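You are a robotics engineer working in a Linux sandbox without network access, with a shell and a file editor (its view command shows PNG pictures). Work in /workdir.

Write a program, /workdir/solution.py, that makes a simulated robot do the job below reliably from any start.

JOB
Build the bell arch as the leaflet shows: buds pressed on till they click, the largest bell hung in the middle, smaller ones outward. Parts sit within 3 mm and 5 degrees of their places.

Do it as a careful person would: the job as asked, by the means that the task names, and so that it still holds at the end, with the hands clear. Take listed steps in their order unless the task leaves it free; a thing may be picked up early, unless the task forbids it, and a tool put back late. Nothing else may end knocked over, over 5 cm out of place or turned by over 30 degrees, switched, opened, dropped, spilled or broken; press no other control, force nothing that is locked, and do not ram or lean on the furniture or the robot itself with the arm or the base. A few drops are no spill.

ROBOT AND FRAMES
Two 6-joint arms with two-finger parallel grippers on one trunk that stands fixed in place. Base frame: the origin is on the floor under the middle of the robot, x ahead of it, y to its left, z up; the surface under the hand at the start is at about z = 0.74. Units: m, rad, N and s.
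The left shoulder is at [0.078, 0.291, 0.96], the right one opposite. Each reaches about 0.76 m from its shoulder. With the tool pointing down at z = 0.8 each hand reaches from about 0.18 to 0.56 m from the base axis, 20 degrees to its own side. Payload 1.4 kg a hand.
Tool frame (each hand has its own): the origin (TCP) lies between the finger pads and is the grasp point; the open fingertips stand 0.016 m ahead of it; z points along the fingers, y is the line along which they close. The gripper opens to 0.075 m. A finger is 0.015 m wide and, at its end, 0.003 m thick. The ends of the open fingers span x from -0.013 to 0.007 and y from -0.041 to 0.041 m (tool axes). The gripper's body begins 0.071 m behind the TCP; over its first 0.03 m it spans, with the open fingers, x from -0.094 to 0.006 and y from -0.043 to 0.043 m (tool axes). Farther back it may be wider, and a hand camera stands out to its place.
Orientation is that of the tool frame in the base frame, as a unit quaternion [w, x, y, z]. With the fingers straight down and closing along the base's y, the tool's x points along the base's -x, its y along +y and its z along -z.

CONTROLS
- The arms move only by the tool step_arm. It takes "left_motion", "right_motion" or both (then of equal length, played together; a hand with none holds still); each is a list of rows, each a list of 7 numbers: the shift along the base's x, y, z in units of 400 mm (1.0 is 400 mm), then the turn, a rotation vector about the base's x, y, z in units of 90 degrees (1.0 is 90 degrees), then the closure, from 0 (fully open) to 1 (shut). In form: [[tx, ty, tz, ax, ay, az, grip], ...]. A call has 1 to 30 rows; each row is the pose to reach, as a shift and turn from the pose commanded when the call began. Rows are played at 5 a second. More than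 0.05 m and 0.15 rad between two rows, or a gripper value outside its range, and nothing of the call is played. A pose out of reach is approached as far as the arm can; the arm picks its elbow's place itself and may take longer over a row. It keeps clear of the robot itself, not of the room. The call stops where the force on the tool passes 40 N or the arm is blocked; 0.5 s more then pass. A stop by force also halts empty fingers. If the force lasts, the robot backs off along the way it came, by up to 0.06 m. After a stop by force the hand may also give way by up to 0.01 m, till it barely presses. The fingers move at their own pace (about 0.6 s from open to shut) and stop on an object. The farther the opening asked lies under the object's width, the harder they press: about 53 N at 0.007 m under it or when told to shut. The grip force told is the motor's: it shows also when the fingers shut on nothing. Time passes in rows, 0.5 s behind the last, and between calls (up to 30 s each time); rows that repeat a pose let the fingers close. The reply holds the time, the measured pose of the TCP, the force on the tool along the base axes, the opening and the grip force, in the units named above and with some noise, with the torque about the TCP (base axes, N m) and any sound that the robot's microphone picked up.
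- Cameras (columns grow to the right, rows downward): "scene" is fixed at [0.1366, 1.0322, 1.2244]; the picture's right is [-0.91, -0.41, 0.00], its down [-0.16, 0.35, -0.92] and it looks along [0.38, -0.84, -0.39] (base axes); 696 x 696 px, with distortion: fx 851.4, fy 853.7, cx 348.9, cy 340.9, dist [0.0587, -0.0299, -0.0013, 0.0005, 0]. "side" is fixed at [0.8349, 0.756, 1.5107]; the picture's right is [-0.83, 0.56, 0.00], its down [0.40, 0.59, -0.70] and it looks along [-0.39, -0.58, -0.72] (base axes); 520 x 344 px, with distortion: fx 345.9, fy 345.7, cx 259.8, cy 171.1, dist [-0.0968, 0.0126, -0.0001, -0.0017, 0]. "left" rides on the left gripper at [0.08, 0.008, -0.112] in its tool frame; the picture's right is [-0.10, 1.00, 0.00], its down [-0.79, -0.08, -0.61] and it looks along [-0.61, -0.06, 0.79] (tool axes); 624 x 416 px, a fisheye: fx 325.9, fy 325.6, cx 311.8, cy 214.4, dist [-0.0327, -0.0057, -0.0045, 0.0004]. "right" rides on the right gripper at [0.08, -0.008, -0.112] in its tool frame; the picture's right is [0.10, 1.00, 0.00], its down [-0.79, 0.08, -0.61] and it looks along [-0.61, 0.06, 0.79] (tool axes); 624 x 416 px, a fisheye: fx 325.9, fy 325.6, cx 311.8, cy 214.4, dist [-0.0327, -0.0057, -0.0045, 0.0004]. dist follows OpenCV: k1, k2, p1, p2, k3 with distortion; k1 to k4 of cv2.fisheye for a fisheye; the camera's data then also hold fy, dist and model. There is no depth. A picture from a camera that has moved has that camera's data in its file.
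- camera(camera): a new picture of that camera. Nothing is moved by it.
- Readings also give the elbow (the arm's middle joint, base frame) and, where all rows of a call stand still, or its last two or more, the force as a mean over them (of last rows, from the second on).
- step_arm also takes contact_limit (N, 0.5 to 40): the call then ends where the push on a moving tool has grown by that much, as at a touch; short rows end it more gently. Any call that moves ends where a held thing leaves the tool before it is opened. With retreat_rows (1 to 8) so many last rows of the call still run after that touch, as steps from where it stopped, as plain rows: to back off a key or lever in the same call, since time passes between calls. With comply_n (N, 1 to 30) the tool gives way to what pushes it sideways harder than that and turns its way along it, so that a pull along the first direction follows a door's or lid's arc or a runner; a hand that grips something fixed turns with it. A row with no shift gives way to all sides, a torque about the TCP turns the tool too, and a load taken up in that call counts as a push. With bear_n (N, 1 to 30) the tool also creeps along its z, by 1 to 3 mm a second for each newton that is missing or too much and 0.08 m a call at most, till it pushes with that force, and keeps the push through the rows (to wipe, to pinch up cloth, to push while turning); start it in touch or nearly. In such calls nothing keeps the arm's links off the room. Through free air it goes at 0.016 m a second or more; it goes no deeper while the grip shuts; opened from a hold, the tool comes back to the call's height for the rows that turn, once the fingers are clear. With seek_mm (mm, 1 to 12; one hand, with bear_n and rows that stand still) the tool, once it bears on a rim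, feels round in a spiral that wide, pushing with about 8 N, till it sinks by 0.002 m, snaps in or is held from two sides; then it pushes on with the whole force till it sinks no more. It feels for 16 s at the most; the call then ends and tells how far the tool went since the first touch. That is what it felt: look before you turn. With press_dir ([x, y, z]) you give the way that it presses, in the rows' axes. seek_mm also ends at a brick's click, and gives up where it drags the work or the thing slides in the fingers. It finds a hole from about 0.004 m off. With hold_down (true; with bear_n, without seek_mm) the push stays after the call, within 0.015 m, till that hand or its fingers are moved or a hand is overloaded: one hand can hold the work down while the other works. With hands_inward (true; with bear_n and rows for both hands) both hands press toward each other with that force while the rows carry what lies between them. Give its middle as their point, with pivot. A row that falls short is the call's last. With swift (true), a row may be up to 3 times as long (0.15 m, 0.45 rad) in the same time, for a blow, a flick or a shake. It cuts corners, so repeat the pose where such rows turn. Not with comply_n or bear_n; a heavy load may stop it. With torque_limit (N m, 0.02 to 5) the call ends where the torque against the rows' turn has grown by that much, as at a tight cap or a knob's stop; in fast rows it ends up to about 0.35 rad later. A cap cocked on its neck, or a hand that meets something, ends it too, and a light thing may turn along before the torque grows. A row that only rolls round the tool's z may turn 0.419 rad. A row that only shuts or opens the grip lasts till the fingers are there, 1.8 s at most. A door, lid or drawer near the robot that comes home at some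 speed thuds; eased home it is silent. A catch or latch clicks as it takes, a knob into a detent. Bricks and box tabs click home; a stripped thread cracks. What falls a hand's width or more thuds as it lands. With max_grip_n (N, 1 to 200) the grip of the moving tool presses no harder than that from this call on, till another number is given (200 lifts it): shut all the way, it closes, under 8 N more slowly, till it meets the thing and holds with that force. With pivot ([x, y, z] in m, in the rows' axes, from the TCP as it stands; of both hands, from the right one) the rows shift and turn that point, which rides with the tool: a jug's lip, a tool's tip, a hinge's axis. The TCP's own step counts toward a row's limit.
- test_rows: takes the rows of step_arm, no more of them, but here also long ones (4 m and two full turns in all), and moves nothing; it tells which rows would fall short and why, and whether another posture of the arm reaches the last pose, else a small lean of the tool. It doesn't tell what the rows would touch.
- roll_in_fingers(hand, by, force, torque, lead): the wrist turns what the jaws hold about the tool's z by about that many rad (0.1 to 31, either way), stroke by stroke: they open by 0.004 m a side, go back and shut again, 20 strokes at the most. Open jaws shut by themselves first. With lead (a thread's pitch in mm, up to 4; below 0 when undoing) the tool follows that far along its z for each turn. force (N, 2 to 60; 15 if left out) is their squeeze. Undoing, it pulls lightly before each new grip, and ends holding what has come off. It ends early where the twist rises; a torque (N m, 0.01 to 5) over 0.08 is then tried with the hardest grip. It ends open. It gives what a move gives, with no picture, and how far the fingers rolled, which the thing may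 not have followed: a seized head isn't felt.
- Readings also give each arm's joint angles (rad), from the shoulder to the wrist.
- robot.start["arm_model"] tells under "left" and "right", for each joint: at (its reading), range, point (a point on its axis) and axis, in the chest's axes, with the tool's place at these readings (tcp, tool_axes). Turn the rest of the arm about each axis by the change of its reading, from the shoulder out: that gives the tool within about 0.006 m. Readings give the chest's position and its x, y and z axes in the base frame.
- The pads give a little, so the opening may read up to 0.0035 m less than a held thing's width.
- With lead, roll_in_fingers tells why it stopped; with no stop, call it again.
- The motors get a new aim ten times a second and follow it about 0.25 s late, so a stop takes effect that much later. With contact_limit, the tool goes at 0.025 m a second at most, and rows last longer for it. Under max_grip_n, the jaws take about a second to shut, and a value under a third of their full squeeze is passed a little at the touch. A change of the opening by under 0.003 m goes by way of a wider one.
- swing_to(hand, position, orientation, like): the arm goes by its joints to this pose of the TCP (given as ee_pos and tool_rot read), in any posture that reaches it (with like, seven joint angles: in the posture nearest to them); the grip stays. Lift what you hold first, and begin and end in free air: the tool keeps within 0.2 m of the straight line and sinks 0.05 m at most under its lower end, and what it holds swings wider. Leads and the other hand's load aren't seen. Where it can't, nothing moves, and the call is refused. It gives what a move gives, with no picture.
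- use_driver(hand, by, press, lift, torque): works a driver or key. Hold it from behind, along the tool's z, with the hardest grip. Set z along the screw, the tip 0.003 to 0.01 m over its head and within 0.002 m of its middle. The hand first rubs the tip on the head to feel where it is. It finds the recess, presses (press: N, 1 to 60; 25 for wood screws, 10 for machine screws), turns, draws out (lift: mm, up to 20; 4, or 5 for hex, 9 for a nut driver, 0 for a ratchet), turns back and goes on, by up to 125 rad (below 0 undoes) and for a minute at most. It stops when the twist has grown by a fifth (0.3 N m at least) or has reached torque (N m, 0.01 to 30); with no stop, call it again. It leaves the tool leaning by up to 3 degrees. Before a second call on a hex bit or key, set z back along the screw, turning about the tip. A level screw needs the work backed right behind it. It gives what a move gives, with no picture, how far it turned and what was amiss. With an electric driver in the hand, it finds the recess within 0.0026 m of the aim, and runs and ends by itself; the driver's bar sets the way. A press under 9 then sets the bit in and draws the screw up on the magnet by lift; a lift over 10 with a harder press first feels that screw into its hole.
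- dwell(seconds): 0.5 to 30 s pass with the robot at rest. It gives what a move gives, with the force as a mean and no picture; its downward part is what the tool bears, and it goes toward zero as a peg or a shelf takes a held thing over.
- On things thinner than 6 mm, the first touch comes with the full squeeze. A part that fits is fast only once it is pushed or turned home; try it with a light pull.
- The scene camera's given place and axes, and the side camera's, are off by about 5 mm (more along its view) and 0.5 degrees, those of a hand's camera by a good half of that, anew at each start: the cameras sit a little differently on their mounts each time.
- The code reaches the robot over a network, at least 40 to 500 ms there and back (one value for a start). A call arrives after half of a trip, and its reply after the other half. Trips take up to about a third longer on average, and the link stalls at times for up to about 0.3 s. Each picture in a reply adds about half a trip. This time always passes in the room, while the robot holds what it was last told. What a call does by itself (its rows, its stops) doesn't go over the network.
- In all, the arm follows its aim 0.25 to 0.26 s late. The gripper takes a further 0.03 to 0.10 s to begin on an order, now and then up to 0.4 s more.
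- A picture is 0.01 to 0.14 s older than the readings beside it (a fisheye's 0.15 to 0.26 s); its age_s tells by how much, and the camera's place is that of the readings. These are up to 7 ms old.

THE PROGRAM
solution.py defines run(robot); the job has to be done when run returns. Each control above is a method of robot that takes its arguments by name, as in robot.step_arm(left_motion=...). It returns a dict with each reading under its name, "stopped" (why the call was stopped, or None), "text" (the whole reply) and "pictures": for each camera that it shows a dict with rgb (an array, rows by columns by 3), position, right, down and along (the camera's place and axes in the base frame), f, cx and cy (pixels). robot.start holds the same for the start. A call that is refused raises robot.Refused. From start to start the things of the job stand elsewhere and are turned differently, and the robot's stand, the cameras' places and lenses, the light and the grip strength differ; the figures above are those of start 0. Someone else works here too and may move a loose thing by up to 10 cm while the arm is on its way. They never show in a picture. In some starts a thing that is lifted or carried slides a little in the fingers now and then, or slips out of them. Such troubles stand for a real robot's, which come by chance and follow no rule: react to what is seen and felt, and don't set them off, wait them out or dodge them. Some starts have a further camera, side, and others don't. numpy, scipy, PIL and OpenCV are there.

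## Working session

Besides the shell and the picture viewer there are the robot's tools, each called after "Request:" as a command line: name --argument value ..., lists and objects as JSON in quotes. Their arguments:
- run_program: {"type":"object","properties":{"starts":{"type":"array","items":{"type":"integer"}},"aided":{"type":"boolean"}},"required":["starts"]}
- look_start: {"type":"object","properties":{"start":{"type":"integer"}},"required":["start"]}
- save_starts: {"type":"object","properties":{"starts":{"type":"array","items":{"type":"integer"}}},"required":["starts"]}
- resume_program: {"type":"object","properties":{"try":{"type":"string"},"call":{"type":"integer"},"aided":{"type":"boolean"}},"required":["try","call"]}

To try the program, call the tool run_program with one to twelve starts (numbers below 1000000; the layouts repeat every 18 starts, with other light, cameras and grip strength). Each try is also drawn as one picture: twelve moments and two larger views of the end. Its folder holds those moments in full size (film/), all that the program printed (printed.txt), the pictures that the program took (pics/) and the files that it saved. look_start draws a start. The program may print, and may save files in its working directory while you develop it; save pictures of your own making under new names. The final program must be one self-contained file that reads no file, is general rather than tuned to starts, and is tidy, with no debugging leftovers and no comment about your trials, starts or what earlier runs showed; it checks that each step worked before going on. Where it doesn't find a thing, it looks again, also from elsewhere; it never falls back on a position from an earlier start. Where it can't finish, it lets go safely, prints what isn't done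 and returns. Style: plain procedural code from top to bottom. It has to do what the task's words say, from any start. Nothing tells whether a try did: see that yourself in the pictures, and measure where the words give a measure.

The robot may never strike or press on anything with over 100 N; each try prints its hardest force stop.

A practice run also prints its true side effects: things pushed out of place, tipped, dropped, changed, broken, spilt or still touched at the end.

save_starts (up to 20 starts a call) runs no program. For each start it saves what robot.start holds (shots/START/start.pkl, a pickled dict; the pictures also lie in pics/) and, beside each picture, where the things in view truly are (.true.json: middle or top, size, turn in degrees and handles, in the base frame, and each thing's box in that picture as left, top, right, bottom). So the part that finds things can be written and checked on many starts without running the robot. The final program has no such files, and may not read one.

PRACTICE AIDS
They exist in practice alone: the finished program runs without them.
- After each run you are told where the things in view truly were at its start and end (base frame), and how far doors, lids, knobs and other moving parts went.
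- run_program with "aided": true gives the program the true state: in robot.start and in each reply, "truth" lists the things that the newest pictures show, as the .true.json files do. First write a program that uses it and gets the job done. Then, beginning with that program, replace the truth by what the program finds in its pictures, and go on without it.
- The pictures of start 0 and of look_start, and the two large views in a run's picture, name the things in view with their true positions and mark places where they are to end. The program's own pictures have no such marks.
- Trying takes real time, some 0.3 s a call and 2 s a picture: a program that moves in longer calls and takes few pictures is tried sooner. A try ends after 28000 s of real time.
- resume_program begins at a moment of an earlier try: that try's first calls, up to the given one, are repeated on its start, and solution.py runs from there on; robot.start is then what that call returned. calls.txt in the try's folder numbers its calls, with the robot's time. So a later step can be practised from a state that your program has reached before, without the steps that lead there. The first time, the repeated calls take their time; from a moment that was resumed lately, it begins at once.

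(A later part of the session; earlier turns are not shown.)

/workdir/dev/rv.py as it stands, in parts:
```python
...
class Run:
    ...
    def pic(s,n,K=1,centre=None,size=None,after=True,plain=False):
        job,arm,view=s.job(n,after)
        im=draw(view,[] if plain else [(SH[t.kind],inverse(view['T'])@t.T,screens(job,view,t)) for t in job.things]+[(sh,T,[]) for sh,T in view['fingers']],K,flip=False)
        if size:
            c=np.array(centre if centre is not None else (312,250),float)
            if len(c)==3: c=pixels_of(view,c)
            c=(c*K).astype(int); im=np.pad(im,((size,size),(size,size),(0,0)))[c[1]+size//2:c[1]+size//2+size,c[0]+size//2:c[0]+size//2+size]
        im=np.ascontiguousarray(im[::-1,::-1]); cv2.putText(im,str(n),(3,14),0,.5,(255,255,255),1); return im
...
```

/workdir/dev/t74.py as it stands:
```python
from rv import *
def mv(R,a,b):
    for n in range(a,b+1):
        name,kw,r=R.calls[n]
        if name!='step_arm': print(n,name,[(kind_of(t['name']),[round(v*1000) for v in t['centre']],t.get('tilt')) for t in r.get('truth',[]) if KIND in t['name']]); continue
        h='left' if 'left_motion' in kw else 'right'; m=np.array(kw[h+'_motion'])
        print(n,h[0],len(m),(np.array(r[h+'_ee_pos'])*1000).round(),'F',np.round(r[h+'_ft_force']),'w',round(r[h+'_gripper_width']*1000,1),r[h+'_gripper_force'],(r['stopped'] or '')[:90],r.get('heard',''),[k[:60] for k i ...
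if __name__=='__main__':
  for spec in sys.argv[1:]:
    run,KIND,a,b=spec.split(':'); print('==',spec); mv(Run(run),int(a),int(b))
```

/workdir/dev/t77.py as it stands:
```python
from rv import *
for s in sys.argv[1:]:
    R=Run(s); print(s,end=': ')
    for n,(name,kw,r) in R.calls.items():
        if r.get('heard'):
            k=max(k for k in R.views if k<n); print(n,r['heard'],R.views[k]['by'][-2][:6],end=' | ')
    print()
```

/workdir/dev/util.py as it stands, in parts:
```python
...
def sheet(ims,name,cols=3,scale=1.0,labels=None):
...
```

Request:
run_program --starts '[49,38,50,47,41,39,42,45,46,48,51,43]' --aided true

```text
start 49: the program ran to its end; ended at 927 s after 566 calls; force stops 0; side effects: none; picture: runs/015_start49/film.png
truly, at the start (base frame, m): rosewood plinth middle [0.494, 0.048, 0.775], turned -90.0 degrees; turned post middle [0.662, 0.219, 0.807], turned -54.0 degrees; turned post middle [0.619, -0.054, 0.83], turned -23.0 degrees; lintel middle [0.34, 0.048, 0.799], turned -90.0 degrees; tiny brass bell middle [0.34, -0.283, 0.78], turned 165.0 degrees; small brass bell middle [0.574, 0.463, 0.783], turned 51.0 degrees; medium brass bell middle [0.474, -0.322, 0.786], turned 178.0 degrees; large brass bell middle [0.636, 0.315, 0.759], turned 78.0 degrees; medium brass bell middle [0.327, 0.428, 0.786], turned -128.0 degrees; small brass bell middle [0.293, -0.344, 0.783], turned 2.0 degrees; tiny brass bell middle [0.4, -0.326, 0.78], turned 64.0 degrees; brass bud middle [0.438, 0.268, 0.778], turned -98.0 degrees; brass bud middle [0.57, -0.372, 0.778], turned 2.0 degrees; blue felt board middle [0.424, 0.048, 0.755], turned -90.0 degrees
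truly, at the end (base frame, m): rosewood plinth middle [0.495, 0.048, 0.775], turned -90.0 degrees; turned post middle [0.514, 0.213, 0.862], turned -13.0 degrees; turned post middle [0.513, -0.117, 0.862], turned -29.0 degrees; lintel middle [0.494, 0.048, 0.95], turned -90.0 degrees; tiny brass bell middle [0.476, 0.177, 0.91], turned -90.0 degrees; small brass bell middle [0.477, 0.134, 0.907], turned 90.0 degrees; medium brass bell middle [0.476, 0.005, 0.905], turned 90.0 degrees; large brass bell middle [0.476, 0.048, 0.902], turned 90.0 degrees; medium brass bell middle [0.476, 0.091, 0.905], turned -90.0 degrees; small brass bell middle [0.476, -0.038, 0.907], turned 90.0 degrees; tiny brass bell middle [0.476, -0.081, 0.91], turned 90.0 degrees; brass bud middle [0.514, 0.213, 0.961], turned -121.0 degrees; brass bud middle [0.513, -0.117, 0.961], turned 79.0 degrees
end 566 926.6 1841 left []

start 38: the program ran to its end; ended at 1615 s after 915 calls; force stops 0; side effects: none; picture: runs/015_start38/film.png
truly, at the start (base frame, m): rosewood plinth middle [0.459, 0.2, 0.775], turned 101.0 degrees; turned post middle [0.526, 0.557, 0.847], turned 59.0 degrees; turned post middle [0.432, -0.178, 0.847], turned 116.0 degrees; lintel middle [0.29, 0.209, 0.799], turned -90.0 degrees; tiny brass bell middle [0.289, -0.066, 0.78], turned -146.0 degrees; small brass bell middle [0.286, 0.511, 0.783], turned 148.0 degrees; medium brass bell middle [0.492, -0.193, 0.786], turned 3.0 degrees; large brass bell middle [0.457, 0.701, 0.752], turned -4.0 degrees; medium brass bell middle [0.347, 0.562, 0.786], turned -80.0 degrees; small brass bell middle [0.274, -0.012, 0.783], turned 115.0 degrees; tiny brass bell middle [0.355, -0.21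, 0.78], turned -51.0 degrees; brass bud middle [0.426, 0.548, 0.778], turned 46.0 degrees; brass bud middle [0.568, -0.093, 0.75], turned 76.0 degrees; blue felt board middle [0.374, 0.21, 0.755], turned -90.0 degrees
truly, at the end (base frame, m): rosewood plinth middle [0.459, 0.2, 0.775], turned 101.0 degrees; turned post middle [0.409, 0.358, 0.862], turned 41.0 degrees; turned post middle [0.474, 0.034, 0.863], turned 141.0 degrees; lintel middle [0.462, 0.2, 0.949], turned 101.0 degrees; tiny brass bell middle [0.454, 0.33, 0.909], turned -79.0 degrees; small brass bell middle [0.462, 0.288, 0.906], turned 101.0 degrees; medium brass bell middle [0.487, 0.161, 0.903], turned -79.0 degrees; large brass bell middle [0.479, 0.203, 0.901], turned -79.0 degrees; medium brass bell middle [0.471, 0.246, 0.903], turned -79.0 degrees; small brass bell middle [0.496, 0.119, 0.906], turned -79.0 degrees; tiny brass bell middle [0.504, 0.077, 0.909], turned -79.0 degrees; brass bud middle [0.474, 0.034, 0.962], turned -66.0 degrees; brass bud middle [0.409, 0.358, 0.962], turned 19.0 degrees; blue felt board middle [0.374, 0.21, 0.755], turned -90.0 degrees
end 915 1615.3 2907 left ['bud']

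start 50: the program ran to its end; ended at 1164 s after 637 calls; force stops 0; side effects: none; picture: runs/015_start50/film.png
truly, at the start (base frame, m): rosewood plinth middle [0.589, 0.158, 0.775], turned 88.0 degrees; turned post middle [0.443, 0.311, 0.847], turned 93.0 degrees; turned post middle [0.472, -0.059, 0.847], turned 109.0 degrees; lintel middle [0.344, 0.145, 0.79], turned 91.0 degrees; tiny brass bell middle [0.366, -0.075, 0.78], turned -91.0 degrees; small brass bell middle [0.387, 0.511, 0.783], turned 26.0 degrees; medium brass bell middle [0.619, -0.232, 0.786], turned -42.0 degrees; large brass bell middle [0.461, 0.587, 0.789], turned -38.0 degrees; medium brass bell middle [0.384, 0.39, 0.786], turned -91.0 degrees; small brass bell middle [0.481, 0.046, 0.783], turned -94.0 degrees; tiny brass bell middle [0.522, -0.21, 0.78], turned -179.0 degrees; brass bud middle [0.607, 0.5, 0.778], turned -46.0 degrees; brass bud middle [0.466, -0.25, 0.778], turned 83.0 degrees; blue felt board middle [0.468, 0.174, 0.755], turned -91.0 degrees
truly, at the end (base frame, m): rosewood plinth middle [0.471, 0.171, 0.775], turned 90.0 degrees; turned post middle [0.458, 0.336, 0.863], turned 90.0 degrees; turned post middle [0.46, 0.006, 0.863], turned 117.0 degrees; lintel middle [0.485, 0.171, 0.949], turned 90.0 degrees; tiny brass bell middle [0.366, -0.075, 0.78], turned -91.0 degrees; small brass bell middle [0.666, 0.142, 0.748], turned 91.0 degrees; medium brass bell middle [0.502, 0.128, 0.903], turned -90.0 degrees; large brass bell middle [0.502, 0.171, 0.9], turned -90.0 degrees; medium brass bell middle [0.502, 0.214, 0.903], turned -90.0 degrees; small brass bell middle [0.502, 0.257, 0.905], turned -90.0 degrees; tiny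 brass bell middle [0.522, -0.21, 0.78], turned -179.0 degrees; brass bud middle [0.465, 0.336, 0.961], turned 4.0 degrees; brass bud middle [0.467, 0.006, 0.961], turned 155.0 degrees
end 637 1164.3 2370 left ['small', 'tiny']

start 47: the program ran to its end; ended at 847 s after 531 calls; force stops 1, the hardest at 40 N; side effects: none; picture: runs/015_start47/film.png
truly, at the start (base frame, m): rosewood plinth middle [0.441, 0.044, 0.775], turned -87.0 degrees; turned post middle [0.531, 0.204, 0.83], turned 172.0 degrees; turned post middle [0.648, -0.187, 0.755], turned 92.0 degrees; lintel middle [0.278, 0.012, 0.792], turned 105.0 degrees; tiny brass bell middle [0.283, -0.214, 0.78], turned -87.0 degrees; small brass bell middle [0.354, 0.381, 0.783], turned -75.0 degrees; medium brass bell middle [0.521, -0.297, 0.786], turned 66.0 degrees; large brass bell middle [0.298, 0.361, 0.789], turned -93.0 degrees; medium brass bell middle [0.394, 0.273, 0.786], turned -108.0 degrees; small brass bell middle [0.238, -0.217, 0.783], turned 86.0 degrees; tiny brass bell middle [0.327, -0.384, 0.78], turned 17.0 degrees; brass bud middle [0.257, 0.418, 0.778], turned -139.0 degrees; brass bud middle [0.341, -0.336, 0.778], turned 3.0 degrees; blue felt board middle [0.371, 0.041, 0.755], turned -87.0 degrees
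truly, at the end (base frame, m): rosewood plinth middle [0.441, 0.044, 0.775], turned -87.0 degrees; turned post middle [0.451, 0.209, 0.862], turned 166.0 degrees; turned post middle [0.467, -0.12, 0.862], turned 167.0 degrees; lintel middle [0.44, 0.044, 0.95], turned -87.0 degrees; tiny brass bell middle [0.415, 0.172, 0.91], turned 93.0 degrees; small brass bell middle [0.418, 0.129, 0.907], turned -87.0 degrees; medium brass bell middle [0.424, 0.0, 0.905], turned 93.0 degrees; large brass bell middle [0.422, 0.043, 0.902], turned -87.0 degrees; medium brass bell middle [0.419, 0.086, 0.905], turned -88.0 degrees; small brass bell middle [0.426, -0.043, 0.907], turned 93.0 degrees; tiny brass bell middle [0.428, -0.086, 0.91], turned 93.0 degrees; brass bud middle [0.451, 0.209, 0.961], turned 46.0 degrees; brass bud middle [0.467, -0.12, 0.961], turned 162.0 degrees
end 531 846.6 1635 left []

start 41: the program ran to its end; ended at 1050 s after 619 calls; force stops 0; side effects: none; picture: runs/015_start41/film.png
truly, at the start (base frame, m): rosewood plinth middle [0.547, 0.086, 0.775], turned -90.0 degrees; turned post middle [0.473, 0.354, 0.847], turned -161.0 degrees; turned post middle [0.4, -0.321, 0.847], turned 96.0 degrees; lintel middle [0.396, 0.136, 0.79], turned 87.0 degrees; tiny brass bell middle [0.376, -0.164, 0.78], turned -90.0 degrees; small brass bell middle [0.635, 0.383, 0.783], turned -166.0 degrees; medium brass bell middle [0.618, -0.299, 0.786], turned -2.0 degrees; large brass bell middle [0.431, 0.486, 0.789], turned 157.0 degrees; medium brass bell middle [0.342, 0.39, 0.786], turned 34.0 degrees; small brass bell middle [0.631, -0.032, 0.783], turned -33.0 degrees; tiny brass bell middle [0.439, -0.267, 0.78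], turned -114.0 degrees; brass bud middle [0.524, 0.369, 0.778], turned -36.0 degrees; brass bud middle [0.525, -0.188, 0.778], turned 112.0 degrees; blue felt board middle [0.477, 0.086, 0.755], turned -90.0 degrees
truly, at the end (base frame, m): rosewood plinth middle [0.547, 0.085, 0.775], turned -90.0 degrees; turned post middle [0.566, 0.25, 0.862], turned 176.0 degrees; turned post middle [0.565, -0.08, 0.862], turned 165.0 degrees; lintel middle [0.546, 0.085, 0.95], turned -90.0 degrees; tiny brass bell middle [0.529, 0.214, 0.91], turned -90.0 degrees; small brass bell middle [0.529, 0.171, 0.907], turned -90.0 degrees; medium brass bell middle [0.529, 0.042, 0.905], turned 90.0 degrees; large brass bell middle [0.529, 0.085, 0.902], turned 90.0 degrees; medium brass bell middle [0.529, 0.128, 0.905], turned 90.0 degrees; small brass bell middle [0.528, -0.001, 0.907], turned -90.0 degrees; tiny brass bell middle [0.528, -0.044, 0.91], turned -89.0 degrees; brass bud middle [0.566, 0.25, 0.961], turned -113.0 degrees; brass bud middle [0.565, -0.08, 0.961], turned 161.0 degrees
end 619 1049.5 1997 left []

start 39: the program ran to its end; ended at 979 s after 573 calls; force stops 0; side effects: none; picture: runs/015_start39/film.png
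truly, at the start (base frame, m): rosewood plinth middle [0.383, 0.059, 0.775], turned -91.0 degrees; turned post middle [0.532, 0.236, 0.755], turned 27.0 degrees; turned post middle [0.298, -0.049, 0.847], turned 146.0 degrees; lintel middle [0.229, 0.062, 0.799], turned -91.0 degrees; tiny brass bell middle [0.185, -0.188, 0.78], turned -114.0 degrees; small brass bell middle [0.463, 0.47, 0.783], turned -12.0 degrees; medium brass bell middle [0.339, -0.332, 0.786], turned 92.0 degrees; large brass bell middle [0.369, 0.515, 0.777], turned -119.0 degrees; medium brass bell middle [0.205, 0.353, 0.786], turned -48.0 degrees; small brass bell middle [0.324, -0.184, 0.783], turned 37.0 degrees; tiny brass bell middle [0.273, -0.42, 0.747], turned -51.0 degrees; brass bud middle [0.27, 0.391, 0.778], turned 93.0 degrees; brass bud middle [0.481, -0.263, 0.76], turned -128.0 degrees; blue felt board middle [0.313, 0.06, 0.755], turned -91.0 degrees; bell arch leaflet middle [0.67, 0.253, 0.873], turned -74.0 degrees
truly, at the end (base frame, m): rosewood plinth middle [0.384, 0.059, 0.775], turned -91.0 degrees; turned post middle [0.405, 0.224, 0.862], turned -23.0 degrees; turned post middle [0.399, -0.106, 0.862], turned 114.0 degrees; lintel middle [0.383, 0.059, 0.95], turned -91.0 degrees; tiny brass bell middle [0.367, 0.189, 0.91], turned -91.0 degrees; small brass bell middle [0.364, -0.027, 0.907], turned -91.0 degrees; medium brass bell middle [0.365, 0.017, 0.905], turned 89.0 degrees; large brass bell middle [0.365, 0.06, 0.902], turned 89.0 degrees; medium brass bell middle [0.366, 0.103, 0.905], turned -91.0 degrees; small brass bell middle [0.367, 0.145, 0.907], turned 89.0 degrees; tiny brass bell middle [0.363, -0.069, 0.91], turned 89.0 degrees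; brass bud middle [0.405, 0.224, 0.961], turned -54.0 degrees; brass bud middle [0.399, -0.106, 0.961], turned -39.0 degrees
end 573 978.9 1847 left []

start 42: the program ran to its end; ended at 1081 s after 604 calls; force stops 0; side effects: none; picture: runs/015_start42/film.png
truly, at the start (base frame, m): rosewood plinth middle [0.479, 0.091, 0.775], turned -91.0 degrees; turned post middle [0.368, 0.451, 0.847], turned 4.0 degrees; turned post middle [0.605, -0.265, 0.83], turned 6.0 degrees; lintel middle [0.324, 0.093, 0.799], turned -91.0 degrees; tiny brass bell middle [0.279, -0.181, 0.78], turned -167.0 degrees; small brass bell middle [0.267, 0.418, 0.783], turned 11.0 degrees; medium brass bell middle [0.399, -0.162, 0.786], turned 55.0 degrees; large brass bell middle [0.494, 0.583, 0.752], turned 175.0 degrees; medium brass bell middle [0.384, 0.38, 0.786], turned 99.0 degrees; small brass bell middle [0.392, 0.026, 0.783], turned -30.0 degrees; tiny brass bell middle [0.438, -0.25, 0.78], turned -122.0 degrees; brass bud middle [0.383, 0.557, 0.75], turned -5.0 degrees; brass bud middle [0.408, -0.33, 0.778], turned -107.0 degrees; blue felt board middle [0.409, 0.092, 0.755], turned -91.0 degrees
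truly, at the end (base frame, m): rosewood plinth middle [0.479, 0.091, 0.775], turned -91.0 degrees; turned post middle [0.499, 0.255, 0.862], turned -27.0 degrees; turned post middle [0.496, -0.074, 0.862], turned 38.0 degrees; lintel middle [0.478, 0.091, 0.95], turned -91.0 degrees; tiny brass bell middle [0.461, 0.22, 0.91], turned -90.0 degrees; small brass bell middle [0.461, 0.177, 0.907], turned -91.0 degrees; medium brass bell middle [0.46, 0.048, 0.905], turned 89.0 degrees; large brass bell middle [0.461, 0.091, 0.902], turned 90.0 degrees; medium brass bell middle [0.461, 0.134, 0.905], turned 89.0 degrees; small brass bell middle [0.46, 0.005, 0.907], turned -91.0 degrees; tiny brass bell middle [0.459, -0.038, 0.91], turned -90.0 degrees; brass bud middle [0.499, 0.255, 0.961], turned 167.0 degrees; brass bud middle [0.496, -0.074, 0.961], turned -27.0 degrees
end 604 1081.2 1943 left []

start 45: the program ran to its end; ended at 774 s after 481 calls; force stops 0; side effects: none; picture: runs/015_start45/film.png
truly, at the start (base frame, m): rosewood plinth middle [0.44, 0.066, 0.775], turned -90.0 degrees; turned post middle [0.524, 0.39, 0.847], turned -169.0 degrees; turned post middle [0.419, -0.257, 0.847], turned -163.0 degrees; lintel middle [0.285, 0.066, 0.799], turned -90.0 degrees; tiny brass bell middle [0.27, -0.184, 0.78], turned -90.0 degrees; small brass bell middle [0.29, 0.416, 0.783], turned 71.0 degrees; medium brass bell middle [0.383, -0.316, 0.786], turned -166.0 degrees; large brass bell middle [0.346, 0.337, 0.789], turned -59.0 degrees; medium brass bell middle [0.267, 0.34, 0.786], turned -147.0 degrees; small brass bell middle [0.562, -0.03, 0.765], turned 12.0 degrees; tiny brass bell middle [0.292, -0.334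, 0.78], turned -115.0 degrees; brass bud middle [0.221, 0.176, 0.778], turned 178.0 degrees; brass bud middle [0.434, -0.343, 0.778], turned 9.0 degrees; blue felt board middle [0.37, 0.066, 0.755], turned -90.0 degrees
truly, at the end (base frame, m): rosewood plinth middle [0.44, 0.066, 0.775], turned -90.0 degrees; turned post middle [0.458, 0.231, 0.862], turned 169.0 degrees; turned post middle [0.459, -0.099, 0.862], turned -143.0 degrees; lintel middle [0.439, 0.066, 0.95], turned -90.0 degrees; tiny brass bell middle [0.422, -0.063, 0.91], turned -90.0 degrees; small brass bell middle [0.422, 0.152, 0.907], turned 90.0 degrees; medium brass bell middle [0.422, 0.023, 0.905], turned -90.0 degrees; large brass bell middle [0.422, 0.066, 0.902], turned -90.0 degrees; medium brass bell middle [0.422, 0.109, 0.905], turned -90.0 degrees; small brass bell middle [0.421, -0.02, 0.908], turned -90.0 degrees; tiny brass bell middle [0.422, 0.195, 0.91], turned -90.0 degrees; brass bud middle [0.458, 0.231, 0.961], turned -48.0 degrees; brass bud middle [0.458, -0.099, 0.961], turned 111.0 degrees
end 481 773.5 1524 left []

start 46: the program ran to its end; ended at 1185 s after 564 calls; force stops 0; side effects: none; picture: runs/015_start46/film.png
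truly, at the start (base frame, m): rosewood plinth middle [0.379, 0.038, 0.775], turned -89.0 degrees; turned post middle [0.226, 0.425, 0.847], turned 18.0 degrees; turned post middle [0.517, -0.324, 0.83], turned -156.0 degrees; lintel middle [0.224, 0.036, 0.799], turned -89.0 degrees; tiny brass bell middle [0.206, -0.235, 0.78], turned -11.0 degrees; small brass bell middle [0.462, 0.228, 0.783], turned 38.0 degrees; medium brass bell middle [0.359, -0.265, 0.786], turned -98.0 degrees; large brass bell middle [0.423, 0.463, 0.789], turned 174.0 degrees; medium brass bell middle [0.273, 0.293, 0.786], turned -41.0 degrees; small brass bell middle [0.288, -0.202, 0.783], turned -99.0 degrees; tiny brass bell middle [0.304, -0.332, 0.78], turned -144.0 degrees; brass bud middle [0.462, 0.15, 0.778], turned -33.0 degrees; brass bud middle [0.514, -0.249, 0.76], turned 131.0 degrees; blue felt board middle [0.309, 0.037, 0.755], turned -89.0 degrees; bell arch leaflet middle [0.634, 0.26, 0.873], turned -81.0 degrees
truly, at the end (base frame, m): rosewood plinth middle [0.379, 0.038, 0.775], turned -89.0 degrees; turned post middle [0.394, 0.203, 0.862], turned -44.0 degrees; turned post middle [0.4, -0.127, 0.862], turned -121.0 degrees; lintel middle [0.378, 0.037, 0.95], turned -89.0 degrees; tiny brass bell middle [0.358, 0.166, 0.91], turned -89.0 degrees; small brass bell middle [0.359, 0.123, 0.907], turned -89.0 degrees; medium brass bell middle [0.361, -0.006, 0.905], turned -89.0 degrees; large brass bell middle [0.36, 0.037, 0.902], turned 91.0 degrees; medium brass bell middle [0.36, 0.08, 0.905], turned -89.0 degrees; small brass bell middle [0.362, -0.049, 0.907], turned -89.0 degrees; tiny brass bell middle [0.363, -0.092, 0.91], turned -89.0 degrees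; brass bud middle [0.394, 0.203, 0.961], turned -158.0 degrees; brass bud middle [0.4, -0.127, 0.961], turned -126.0 degrees
end 564 1184.8 2088 left []

start 48: the program ran to its end; ended at 939 s after 528 calls; force stops 0; side effects: none; picture: runs/015_start48/film.png
truly, at the start (base frame, m): rosewood plinth middle [0.533, 0.196, 0.775], turned -89.0 degrees; turned post middle [0.452, 0.169, 0.847], turned 98.0 degrees; turned post middle [0.66, -0.124, 0.83], turned -17.0 degrees; lintel middle [0.379, 0.193, 0.799], turned -89.0 degrees; tiny brass bell middle [0.321, 0.036, 0.78], turned -55.0 degrees; small brass bell middle [0.61, 0.439, 0.783], turned 106.0 degrees; medium brass bell middle [0.692, -0.017, 0.75], turned -84.0 degrees; large brass bell middle [0.422, 0.45, 0.789], turned -1.0 degrees; medium brass bell middle [0.373, 0.602, 0.786], turned 132.0 degrees; small brass bell middle [0.361, -0.065, 0.783], turned 16.0 degrees; tiny brass bell middle [0.489, -0.224, 0.78], turned 174.0 degrees; brass bud middle [0.471, 0.511, 0.778], turned 130.0 degrees; brass bud middle [0.528, -0.164, 0.778], turned -56.0 degrees; blue felt board middle [0.463, 0.194, 0.755], turned -89.0 degrees
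truly, at the end (base frame, m): rosewood plinth middle [0.534, 0.197, 0.775], turned -89.0 degrees; turned post middle [0.548, 0.362, 0.862], turned 132.0 degrees; turned post middle [0.556, 0.032, 0.862], turned -36.0 degrees; lintel middle [0.532, 0.197, 0.95], turned -89.0 degrees; tiny brass bell middle [0.321, 0.036, 0.78], turned -55.0 degrees; small brass bell middle [0.61, 0.439, 0.783], turned 106.0 degrees; medium brass bell middle [0.695, -0.004, 0.75], turned -99.0 degrees; large brass bell middle [0.514, 0.197, 0.902], turned -90.0 degrees; medium brass bell middle [0.513, 0.239, 0.905], turned 91.0 degrees; small brass bell middle [0.361, -0.065, 0.783], turned 16.0 degrees; tiny brass bell middle [0.488, -0.224, 0.78], turned 174.0 degrees; brass bud middle [0.548, 0.362, 0.961], turned 167.0 degrees; brass bud middle [0.556, 0.032, 0.961], turned -67.0 degrees
end 528 939.2 1981 left ['medium', 'small', 'tiny']

start 51: the program ran to its end; ended at 727 s after 460 calls; force stops 0; side effects: none; picture: runs/015_start51/film.png
truly, at the start (base frame, m): rosewood plinth middle [0.483, 0.047, 0.775], turned -92.0 degrees; turned post middle [0.514, 0.452, 0.847], turned -35.0 degrees; turned post middle [0.415, -0.351, 0.847], turned 117.0 degrees; lintel middle [0.329, 0.051, 0.799], turned -92.0 degrees; tiny brass bell middle [0.306, -0.198, 0.78], turned -92.0 degrees; small brass bell middle [0.452, 0.442, 0.783], turned -167.0 degrees; medium brass bell middle [0.561, -0.232, 0.786], turned 115.0 degrees; large brass bell middle [0.367, 0.435, 0.789], turned 51.0 degrees; medium brass bell middle [0.399, 0.125, 0.786], turned -105.0 degrees; small brass bell middle [0.284, -0.262, 0.783], turned -158.0 degrees; tiny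 brass bell middle [0.35, -0.326, 0.78], turned -80.0 degrees; brass bud middle [0.476, 0.345, 0.778], turned -128.0 degrees; brass bud middle [0.547, -0.305, 0.778], turned 36.0 degrees; blue felt board middle [0.413, 0.049, 0.755], turned -92.0 degrees
truly, at the end (base frame, m): rosewood plinth middle [0.483, 0.047, 0.775], turned -92.0 degrees; turned post middle [0.507, 0.211, 0.862], turned -68.0 degrees; turned post middle [0.497, -0.119, 0.862], turned 143.0 degrees; lintel middle [0.483, 0.046, 0.95], turned -92.0 degrees; tiny brass bell middle [0.469, 0.176, 0.91], turned 88.0 degrees; small brass bell middle [0.463, -0.039, 0.907], turned 88.0 degrees; medium brass bell middle [0.464, 0.004, 0.905], turned 88.0 degrees; large brass bell middle [0.465, 0.047, 0.902], turned 87.0 degrees; medium brass bell middle [0.466, 0.09, 0.905], turned -92.0 degrees; small brass bell middle [0.468, 0.132, 0.907], turned -92.0 degrees; tiny brass bell middle [0.461, -0.082, 0.91], turned -92.0 degrees; brass bud middle [0.507, 0.211, 0.961], turned 169.0 degrees; brass bud middle [0.497, -0.119, 0.961], turned 111.0 degrees
end 460 727.1 1421 left []

start 43: the program ran to its end; ended at 1276 s after 736 calls; force stops 0; side effects: none; picture: runs/015_start43/film.png
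truly, at the start (base frame, m): rosewood plinth middle [0.614, 0.083, 0.772], turned 8.0 degrees; turned post middle [0.474, 0.512, 0.847], turned 15.0 degrees; turned post middle [0.587, -0.062, 0.83], turned -52.0 degrees; lintel middle [0.327, 0.206, 0.799], turned -90.0 degrees; tiny brass bell middle [0.314, -0.044, 0.78], turned -90.0 degrees; small brass bell middle [0.529, 0.547, 0.783], turned -1.0 degrees; medium brass bell middle [0.512, -0.276, 0.75], turned 176.0 degrees; large brass bell middle [0.479, 0.383, 0.789], turned 30.0 degrees; medium brass bell middle [0.392, 0.475, 0.786], turned 38.0 degrees; small brass bell middle [0.367, -0.074, 0.783], turned -4.0 degrees; tiny brass bell middle [0.406, -0.153, 0.78], turned -134.0 degrees; brass bud middle [0.49, 0.296, 0.778], turned 128.0 degrees; brass bud middle [0.445, -0.069, 0.778], turned 55.0 degrees; blue felt board middle [0.412, 0.207, 0.755], turned -90.0 degrees
truly, at the end (base frame, m): rosewood plinth middle [0.473, 0.214, 0.775], turned -72.0 degrees; turned post middle [0.438, 0.377, 0.862], turned -7.0 degrees; turned post middle [0.542, 0.064, 0.862], turned -78.0 degrees; lintel middle [0.472, 0.214, 0.95], turned -72.0 degrees; tiny brass bell middle [0.496, 0.086, 0.91], turned -72.0 degrees; small brass bell middle [0.482, 0.127, 0.907], turned -72.0 degrees; medium brass bell middle [0.468, 0.168, 0.905], turned -72.0 degrees; large brass bell middle [0.455, 0.208, 0.902], turned 108.0 degrees; medium brass bell middle [0.441, 0.249, 0.905], turned 110.0 degrees; small brass bell middle [0.428, 0.29, 0.907], turned 109.0 degrees; tiny brass bell middle [0.414, 0.331, 0.91], turned -72.0 degrees; brass bud middle [0.542, 0.064, 0.961], turned 87.0 degrees; brass bud middle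 [0.438, 0.377, 0.961], turned 43.0 degrees; blue felt board middle [0.412, 0.207, 0.755], turned -90.0 degrees
end 736 1275.7 2299 left []
```

```bash
cd /workdir
grep -v "check\|take \|  home\|  down" runs/015_start38/dbg.txt | cut -c1-140; cd dev; python t77.py 015_start38
```

```text
found [('lea', 0), ('pli', 63), ('lin', 70), ('pos', 51), ('pos', 63), ('med', 57), ('sma', 51), ('tin', 60), ('med', 61), ('sma', 63), ('bu
#28 t45 r172 post goal -1 left pin 27 p0.0 m0.2 from [527. 558. 838.]
  lower 0 0 True [ 2.1 -1.5  7.9] [-1.6  1.1  0.8] []
#55 t100 r264 post goal 1 right belly 58 p0.0 m0.4 from [ 432. -178.  838.]
  lower 0 0 False [-5.6 -5.6 -0.5] [-4.5 -4.2  6.5] []
  lower -1 0 True [2.  1.9 7.4] [ 0.1 -0.1  2.6] []
#100 t156 r387 lintel rest left crest 0 p0.0 m0.4 from [308. 208. 784.]
#121 t197 r459 lintel goal 0 left hooks 16 p0.0 m0.2 from [291. 241. 778.]
  lower 0 0 True [ 1.9 -1.7 15. ] [-3.4  1.  -2.4] []
#156 t244 r560 bud goal 1 left base 30 p0.0 m0.2 from [426. 549. 772.]
  lower 0 0 True [-3.   0.5 11.3] [-6.9  4.2 -2.8] ['snap']
#185 t287 r656 bud rest right side 114 p0.0 m1.3 from [563. -91. 750.]
#206 t336 r726 bud goal -1 left side -44 p0.0 m0.8 from [296.  60. 771.]
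  lower 0 0 False [-8.1 10.1  0.8] [-1.7 -0.7  6. ] ['pop']
  lower -1 0 False [-2.9  4.3  3.1] [-1.4 -1.5  3.4] ['pop']
  lower 1 0 False [-4.6  8.   2.9] [-3.3 -5.2  3. ] ['pop']
  lower 0 0 False [-5.2  6.9  2.2] [-2.5 -1.7  3.5] ['pop']
  lower 0 1 False [-5.1  6.3  2.2] [-2.6 -3.6  3. ] ['pop']
  lower 0 -1 True [-5.9  8.8  1.9] [-2.4 -2.7  2.6] ['pop', 'snap']
#296 t466 r1083 large rest left skirt 142 p0.0 m1.4 from [455. 689. 755.]
#319 t517 r1166 large rest left skirt 79 p30.0 m1.1 from [289. 361. 777.]
#340 t561 r1237 large goal 0 left ring 30 p12.0 m0.2 from [336. 181. 779.]
  hang [1.6 0.1 2.1]
  pressed 0 [-6.1  3.8  2.6]    snap
#385 t634 r1385 medium goal -1 left ring 20 p0.0 m0.4 from [347. 562. 771.]
  hang [-2.1  0.2  3.8]
#413 t678 r1468 medium rest right ring 30 p0.0 m0.6 from [ 492. -193.  772.]
#432 t711 r1525 medium goal 1 left ring 20 p0.0 m0.4 from [373.   0. 773.]
  hang [-1.2 -0.   4.2]
#465 t769 r1624 small goal -2 left ring 30 p0.0 m0.3 from [285. 511. 770.]
  hang [-1.3  0.2  2.5]
#491 t810 r1698 small goal 2 left ring 20 p0.0 m0.4 from [273. -11. 771.]
  hang [-1.2  1.1  5.8]
  pressed 1 [-1.5  1.8  6.5]    
  pressed 1 [-4.  -0.9  2.3]    
  pressed 1 [-3.6  4.4  2.6]    
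  LOSE #570-657 bud [410. 361. 957.] False
#657 t1157 r2195 tiny goal -3 left ring 30 p0.0 m0.4 from [288. -66. 769.]
  hang [-2.8 -1.5  4.3]
#685 t1206 r2286 tiny rest right ring 30 p0.0 m0.6 from [ 354. -211.  769.]
#707 t1241 r2340 tiny goal 3 left ring 20 p0.0 m0.4 from [373. -61. 770.]
  hang [1.5 0.4 0.4]
  pressed 3 [-3.3  2.1  3.3]    
#776 upright
  crest 1.2393073983753877 left [-0.3  0.  -0.9]
  lean 0.19 [ 2.6 -0.  -0.1] 0.2639462653313897
  pushed [-4.  -0.3 -1.9] [-3.4  1.6 -4.2]
  lean 0.52 [ 3.8 -0.2  0.2] 0.15783576292334683
  lean 0.58 [-0.3 -0.3  0.5] 0.1900258135141625
  pressed 3 [-2.8  3.3  2.4]    
  pressed 3 [0.3 1.  3.3]    
  pressed 3 [-2.7  3.2  1.4]    
Not done: 1 of 2 bud
Not done: a bud came loose and did not click again
end 915 1615.3 2907 left ['bud']
015_start38: 182 snap lower_ | 236 pop lower_ | 293 snap lower_ | 364 pop hang | 383 snap press_ | 513 pop hang | 530 snap press_ | 544 snap press_ | 686 pop, pop confir | 
```

```bash
cd /workdir; grep -v "check\|  home\|  down" runs/015_start48/dbg.txt | cut -c1-140; echo; sed -n '/large/,$p' runs/015_start50/dbg.txt | cut -c1-140
```

```text
found [('lea', 0), ('pli', 62), ('lin', 68), ('pos', 58), ('pos', 61), ('med', 52), ('sma', 60), ('lar', 59), ('tin', 61), ('bud', 65), ('bu
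#28 t46 r287 medium rest right rim 0 p0.0 m6.2 from [683. -20. 753.]
  take [-1.8 -1.8  3.8] 0.0 0.62
#45 t106 r405 medium rest right rim 0 p0.0 m18.4 from [680. -17. 754.]
  take [ 1.8  1.2 11.1] 0.0 0.59
#64 t162 r515 post goal 1 left pin 20 p0.0 m0.2 from [452. 169. 838.]
  take [-0.1  0.6 -0.5] 8.6 0.51
  lower 0 0 False [-3.2 -0.9  1.5] [-5.  -0.3  6. ] []
  lower -1 0 True [ 0.3 -0.1  5. ] [-3.4 -0.2 -0.1] []
#107 t252 r703 post goal -1 right belly 58 p0.0 m0.7 from [ 663. -124.  821.]
  take [-3.3 -0.1  0.3] 25.2 0.71
  lower 0 0 False [-6.3 -3.5 -0.9] [-3.   0.   4.7] []
  lower -1 0 True [2.5 1.5 7.3] [-1.2  0.2  1.6] []
#162 t359 r867 lintel goal 0 left hooks 28 p0.0 m0.3 from [398. 194. 784.]
  take [-0.9  0.2 -0.3] 46.8 0.56
  lower 0 0 True [-0.1  0.1 13. ] [-1.   0.5 -0.8] []
#201 t417 r986 bud goal 1 left base 30 p0.0 m0.2 from [473. 512. 770.]
  take [-0.5  0.5  0.1] 20.5 0.74
  lower 0 0 True [2.2 0.3 9.1] [-5.5 -0.8 -1.7] []
#233 t463 r1084 bud goal -1 right base 50 p0.0 m0.3 from [ 529. -165.  772.]
  take [ 1.3 -0.1  0.2] 20.2 0.52
  lower 0 0 False [-1.3 -1.3  0.9] [-6.2 -4.3  2.2] []
  lower -1 0 False [-5.2 -4.7  1. ] [-7.7 -4.2  2. ] []
  lower 1 0 False [-0.7 -1.   1.6] [-5.8 -2.9  1.9] []
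  lower 0 0 False [-5.1 -3.5  2.2] [-3.  -1.6  2.1] []
  lower 0 1 False [-1.1 -0.1  3.8] [-0.7 -0.8  1.4] []
  lower 0 -1 False [-5.5 -3.   1.1] [-3.1 -2.   1.9] []
  lower -2 0 False [1.1 0.3 1.3] [-2.2 -1.5  2. ] []
  lower 2 0 False [-4.2 -1.9  0.7] [-1.7 -1.1  2.6] []
  lower 1 1 True [-0.9 -1.3  5.1] [-1.2 -1.   1.8] []
  lower -1 -1 True [-1.8 -0.9  7.8] [-0.4  0.   0.5] []
  failed 0.0202 []
  LOSE #415-420 bud [ 520. -164.  776.] [ 524. -164.  772.]
#422 t737 r1644 bud goal -1 left base 40 p0.0 m0.3 from [ 524. -164.  772.]
  take [-1.7 -0.4  1.1] 20.9 0.81
  lower 0 0 True [-0.7  0.5  4.3] [ 2.3 -1.2  2.3] []
#456 t788 r1735 large goal 0 left ring 30 p0.0 m0.2 from [424. 451. 774.]
  take [ 0.  -0.1 -0.3] 21.6 0.73
  hang [-1.6  2.   3.3]
#488 t837 r1818 medium goal 1 left ring 30 p0.0 m0.3 from [376. 604. 769.]
  take [-1.1 -0.6 -0.1] 21.2 0.6
  hang [-0.2  0.9  5.4]
#511 t872 r1907 medium rest right rim 0 p0.0 m2.0 from [681. -17. 755.]
  LOSE #515-519 medium [681. -17. 755.] [686.   5. 752.]
no move medium
  LOSE #519-523 medium [686.   5. 752.] [687.  -0. 755.]
no move medium
  LOSE #523-527 medium [687.  -0. 755.] [685.   3. 755.]
Not done: 1 of 2 medium
Not done: 2 of 2 small
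Not done: 2 of 2 tiny
Not done: the arch was not seen to stand upright
end 528 939.2 1981 left ['medium', 'small', 'tiny']

#399 t655 r1316 large goal 0 left ring 20 p0.0 m0.2 from [463. 588. 774.]
  take [1.3 0.2 1.7] 21.4 0.57
  hang [-0.7  0.4  2.2]
  check large 0.0 0 [0. 0. 0.] [0. 0. 0.]
  check large 0.7 58 [ 1.6 -1.2  0.1] [ 1.9  0.9 -0. ]
#431 t708 r1406 medium rest left ring 40 p0.0 m0.6 from [385. 389. 771.]
  take [-0.4 -0.9 -0.3] 21.4 0.85
#449 t739 r1460 medium goal -1 left ring 20 p0.0 m0.4 from [350. 385. 774.]
  take [-0.6 -0.6 -0.3] 21.4 0.73
  hang [-0.1 -1.3  0.5]
  check medium 0.8 22 [-1.1  0.2  0.2] [ 0.1 -2.2 -4.5]
  check medium 0.74 46 [ 4.1  0.1 -0.2] [-1.3  4.1  0. ]
#479 t790 r1547 medium rest right ring 30 p0.0 m0.7 from [ 624. -233.  771.]
  take [-4.8 -0.2 -7.7] 21.0 0.59
#503 t832 r1612 medium goal 1 left ring 30 p12.0 m0.5 from [466. -95. 774.]
  take [-0.9  0.2  1. ] 21.4 0.73
  hang [-1.5 -0.4  2.6]
  check medium 0.66 30 [ 1.7 -0.1 -1.7] [-0.1  5.4  0.3]
  check medium 0.75 44 [ 0.4 -0.7  0.1] [-0.  -3.8  0. ]
#536 t900 r1715 small goal -2 left ring 30 p0.0 m0.3 from [513. 502. 772.]
  take [0.4 0.2 0.8] 21.3 0.74
  hang [-0.1 -0.1  0.6]
  check small 0.49 10 [-0.6 -1.1 -0.2] [ 1.3 -0.7  0. ]
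  check small 0.7 37 [4.4 0.2 0.3] [ 1.8  5.4 -0. ]
#565 t951 r1794 small goal 2 left ring 20 p0.0 m0.5 from [388. 511. 770.]
  take [-0.1 -0.6  0.4] 21.3 0.75
  hang [-13.5   0.1   1.9]
  failed 0.0034 []
  LOSE #607-623 small [498.  86. 909.] [679. 145. 751.]
#626 t1071 r2044 small rest left rim 0 p0.0 m3.0 from [679. 145. 751.]
#626 t1071 r2093 small rest left rim 0 p0.0 m6.5 from [679. 145. 751.]
#626 t1071 r2146 small rest left rim 0 p0.0 m18.3 from [679. 145. 751.]
#626 t1071 r2193 small rest left rim 0 p0.0 m57.5 from [679. 145. 751.]
no move small
  LOSE #626-631 small [679. 145. 751.] [677. 139. 751.]
no move small
  LOSE #631-636 small [677. 139. 751.] [681. 140. 750.]
Not done: 1 of 2 small
Not done: 2 of 2 tiny
Not done: the arch was not seen to stand upright
end 637 1164.3 2370 left ['small', 'tiny']
```

```bash
cd /workdir/dev; python t74.py 015_start38:lintel:353:368 015_start38:lintel:503:516 015_start38:lintel:672:688 | cut -c1-130; cat > t90.py <<'E'
from rv import *
R=Run(sys.argv[1]); ns=[int(a) for a in sys.argv[2:]]; ns=[min(k for k in R.views if k>=n) for n in ns]
sheet([R.pic(n,1) for n in ns],'a',3,1)
E
python t90.py 015_start38 355 361 367 505 510 516 675 681 687
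```

```text
== 015_start38:lintel:353:368
353 l 30 [ 547.  352. 1072.] F [-1. -0.  1.] w 21.6 15.9   
354 l 14 [503. 201. 943.] F [-5.  2. -2.] w 21.6 16.2   
355 l 3 [501. 204. 941.] F [-1.  1.  1.] w 21.6 16.2   
356 l 3 [498. 203. 939.] F [-1.  2.  0.] w 21.6 15.8   
357 camera [('lintel', [461, 201, 950], 0)]
358 l 3 [499. 206. 939.] F [-2. -0.  0.] w 21.6 15.8   
359 l 3 [492. 205. 935.] F [ 6. -1.  1.] w 21.6 15.9   
360 l 3 [493. 203. 942.] F [-3.  2. -3.] w 21.6 16.0   
361 l 3 [491. 202. 939.] F [4. 0. 1.] w 21.6 16.2   
362 l 4 [482. 204. 932.] F [ 6. -1.  1.] w 21.6 15.6   
363 l 3 [483. 201. 938.] F [-2.  2. -4.] w 21.6 16.3   
364 l 3 [478. 202. 928.] F [ 6. -1.  0.] w 21.6 16.3  pop 
365 l 3 [479. 200. 934.] F [-2.  1. -3.] w 21.6 16.3   
366 l 3 [476. 200. 931.] F [ 2.  0. -0.] w 21.6 16.3   
367 camera [('lintel', [461, 201, 950], 0)]
368 l 2 [476. 200. 931.] F [ 0.  1. -1.] w 33.6 0.2   
== 015_start38:lintel:503:516
503 l 30 [ 409.  357. 1126.] F [-3.  2. -3.] w 21.3 16.0   
504 l 28 [514. 116. 937.] F [-6.  3. -2.] w 21.3 16.4   
505 l 3 [513. 117. 935.] F [2. 0. 1.] w 21.3 16.4   
506 camera [('lintel', [461, 201, 950], 1)]
507 l 3 [516. 120. 940.] F [-5.  3. -2.] w 21.3 16.4   
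508 camera [('lintel', [461, 201, 950], 1)]
509 l 3 [506. 118. 931.] F [ 7. -4.  2.] w 21.3 16.5   
510 l 3 [509. 118. 942.] F [ 3.  0. -1.] w 21.3 16.4   
511 l 3 [505. 120. 934.] F [ 4. -1.  1.] w 21.3 16.3   
512 l 3 [507. 117. 940.] F [-2.  1. -2.] w 21.3 16.6   
513 l 4 [497. 116. 931.] F [ 7. -3.  2.] w 21.3 16.1  pop 
514 l 3 [498. 116. 937.] F [-0.  1. -2.] w 21.3 15.6   
515 l 3 [493. 115. 928.] F [ 7. -3.  2.] w 21.3 16.3   
516 l 3 [494. 115. 934.] F [-2.  3. -3.] w 21.3 16.2   
== 015_start38:lintel:672:688
672 l 3 [480. 339. 946.] F [-3. -1. -1.] w 21.3 16.4   
673 l 3 [478. 336. 943.] F [1. 0. 2.] w 21.3 16.8   
674 camera [('lintel', [461, 201, 950], 1)]
675 l 3 [475. 337. 940.] F [ 0. -0.  2.] w 21.3 16.1   
676 l 3 [466. 334. 939.] F [ 6. -0.  1.] w 21.3 16.3   
677 l 3 [458. 332. 938.] F [5. 1. 1.] w 21.3 16.9   
678 l 3 [456. 332. 935.] F [5. 1. 1.] w 21.3 16.5   
679 l 3 [455. 332. 935.] F [3. 1. 0.] w 21.3 16.4   
680 camera [('lintel', [460, 201, 950], 1)]
681 l 2 [455. 331. 935.] F [ 2.  0. -1.] w 33.3 0.1   
682 l 5 [433. 328. 977.] F [ 0.  2. -2.] w 33.3 0.0   
683 camera [('lintel', [461, 201, 950], 1)]
684 l 16 [455. 318. 999.] F [-6.  2. -3.] w 75.0 0.1   
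685 camera [('lintel', [461, 201, 950], 1)]
686 l 11 [ 219.  496. 1023.] F [2. 1. 3.] w 75.0 0.2  pop, pop 
687 r 14 [ 324. -236.  853.] F [ 1. -1.  3.] w 41.4 0.0   
688 camera [('lintel', [469, 203, 949], 6)]
```

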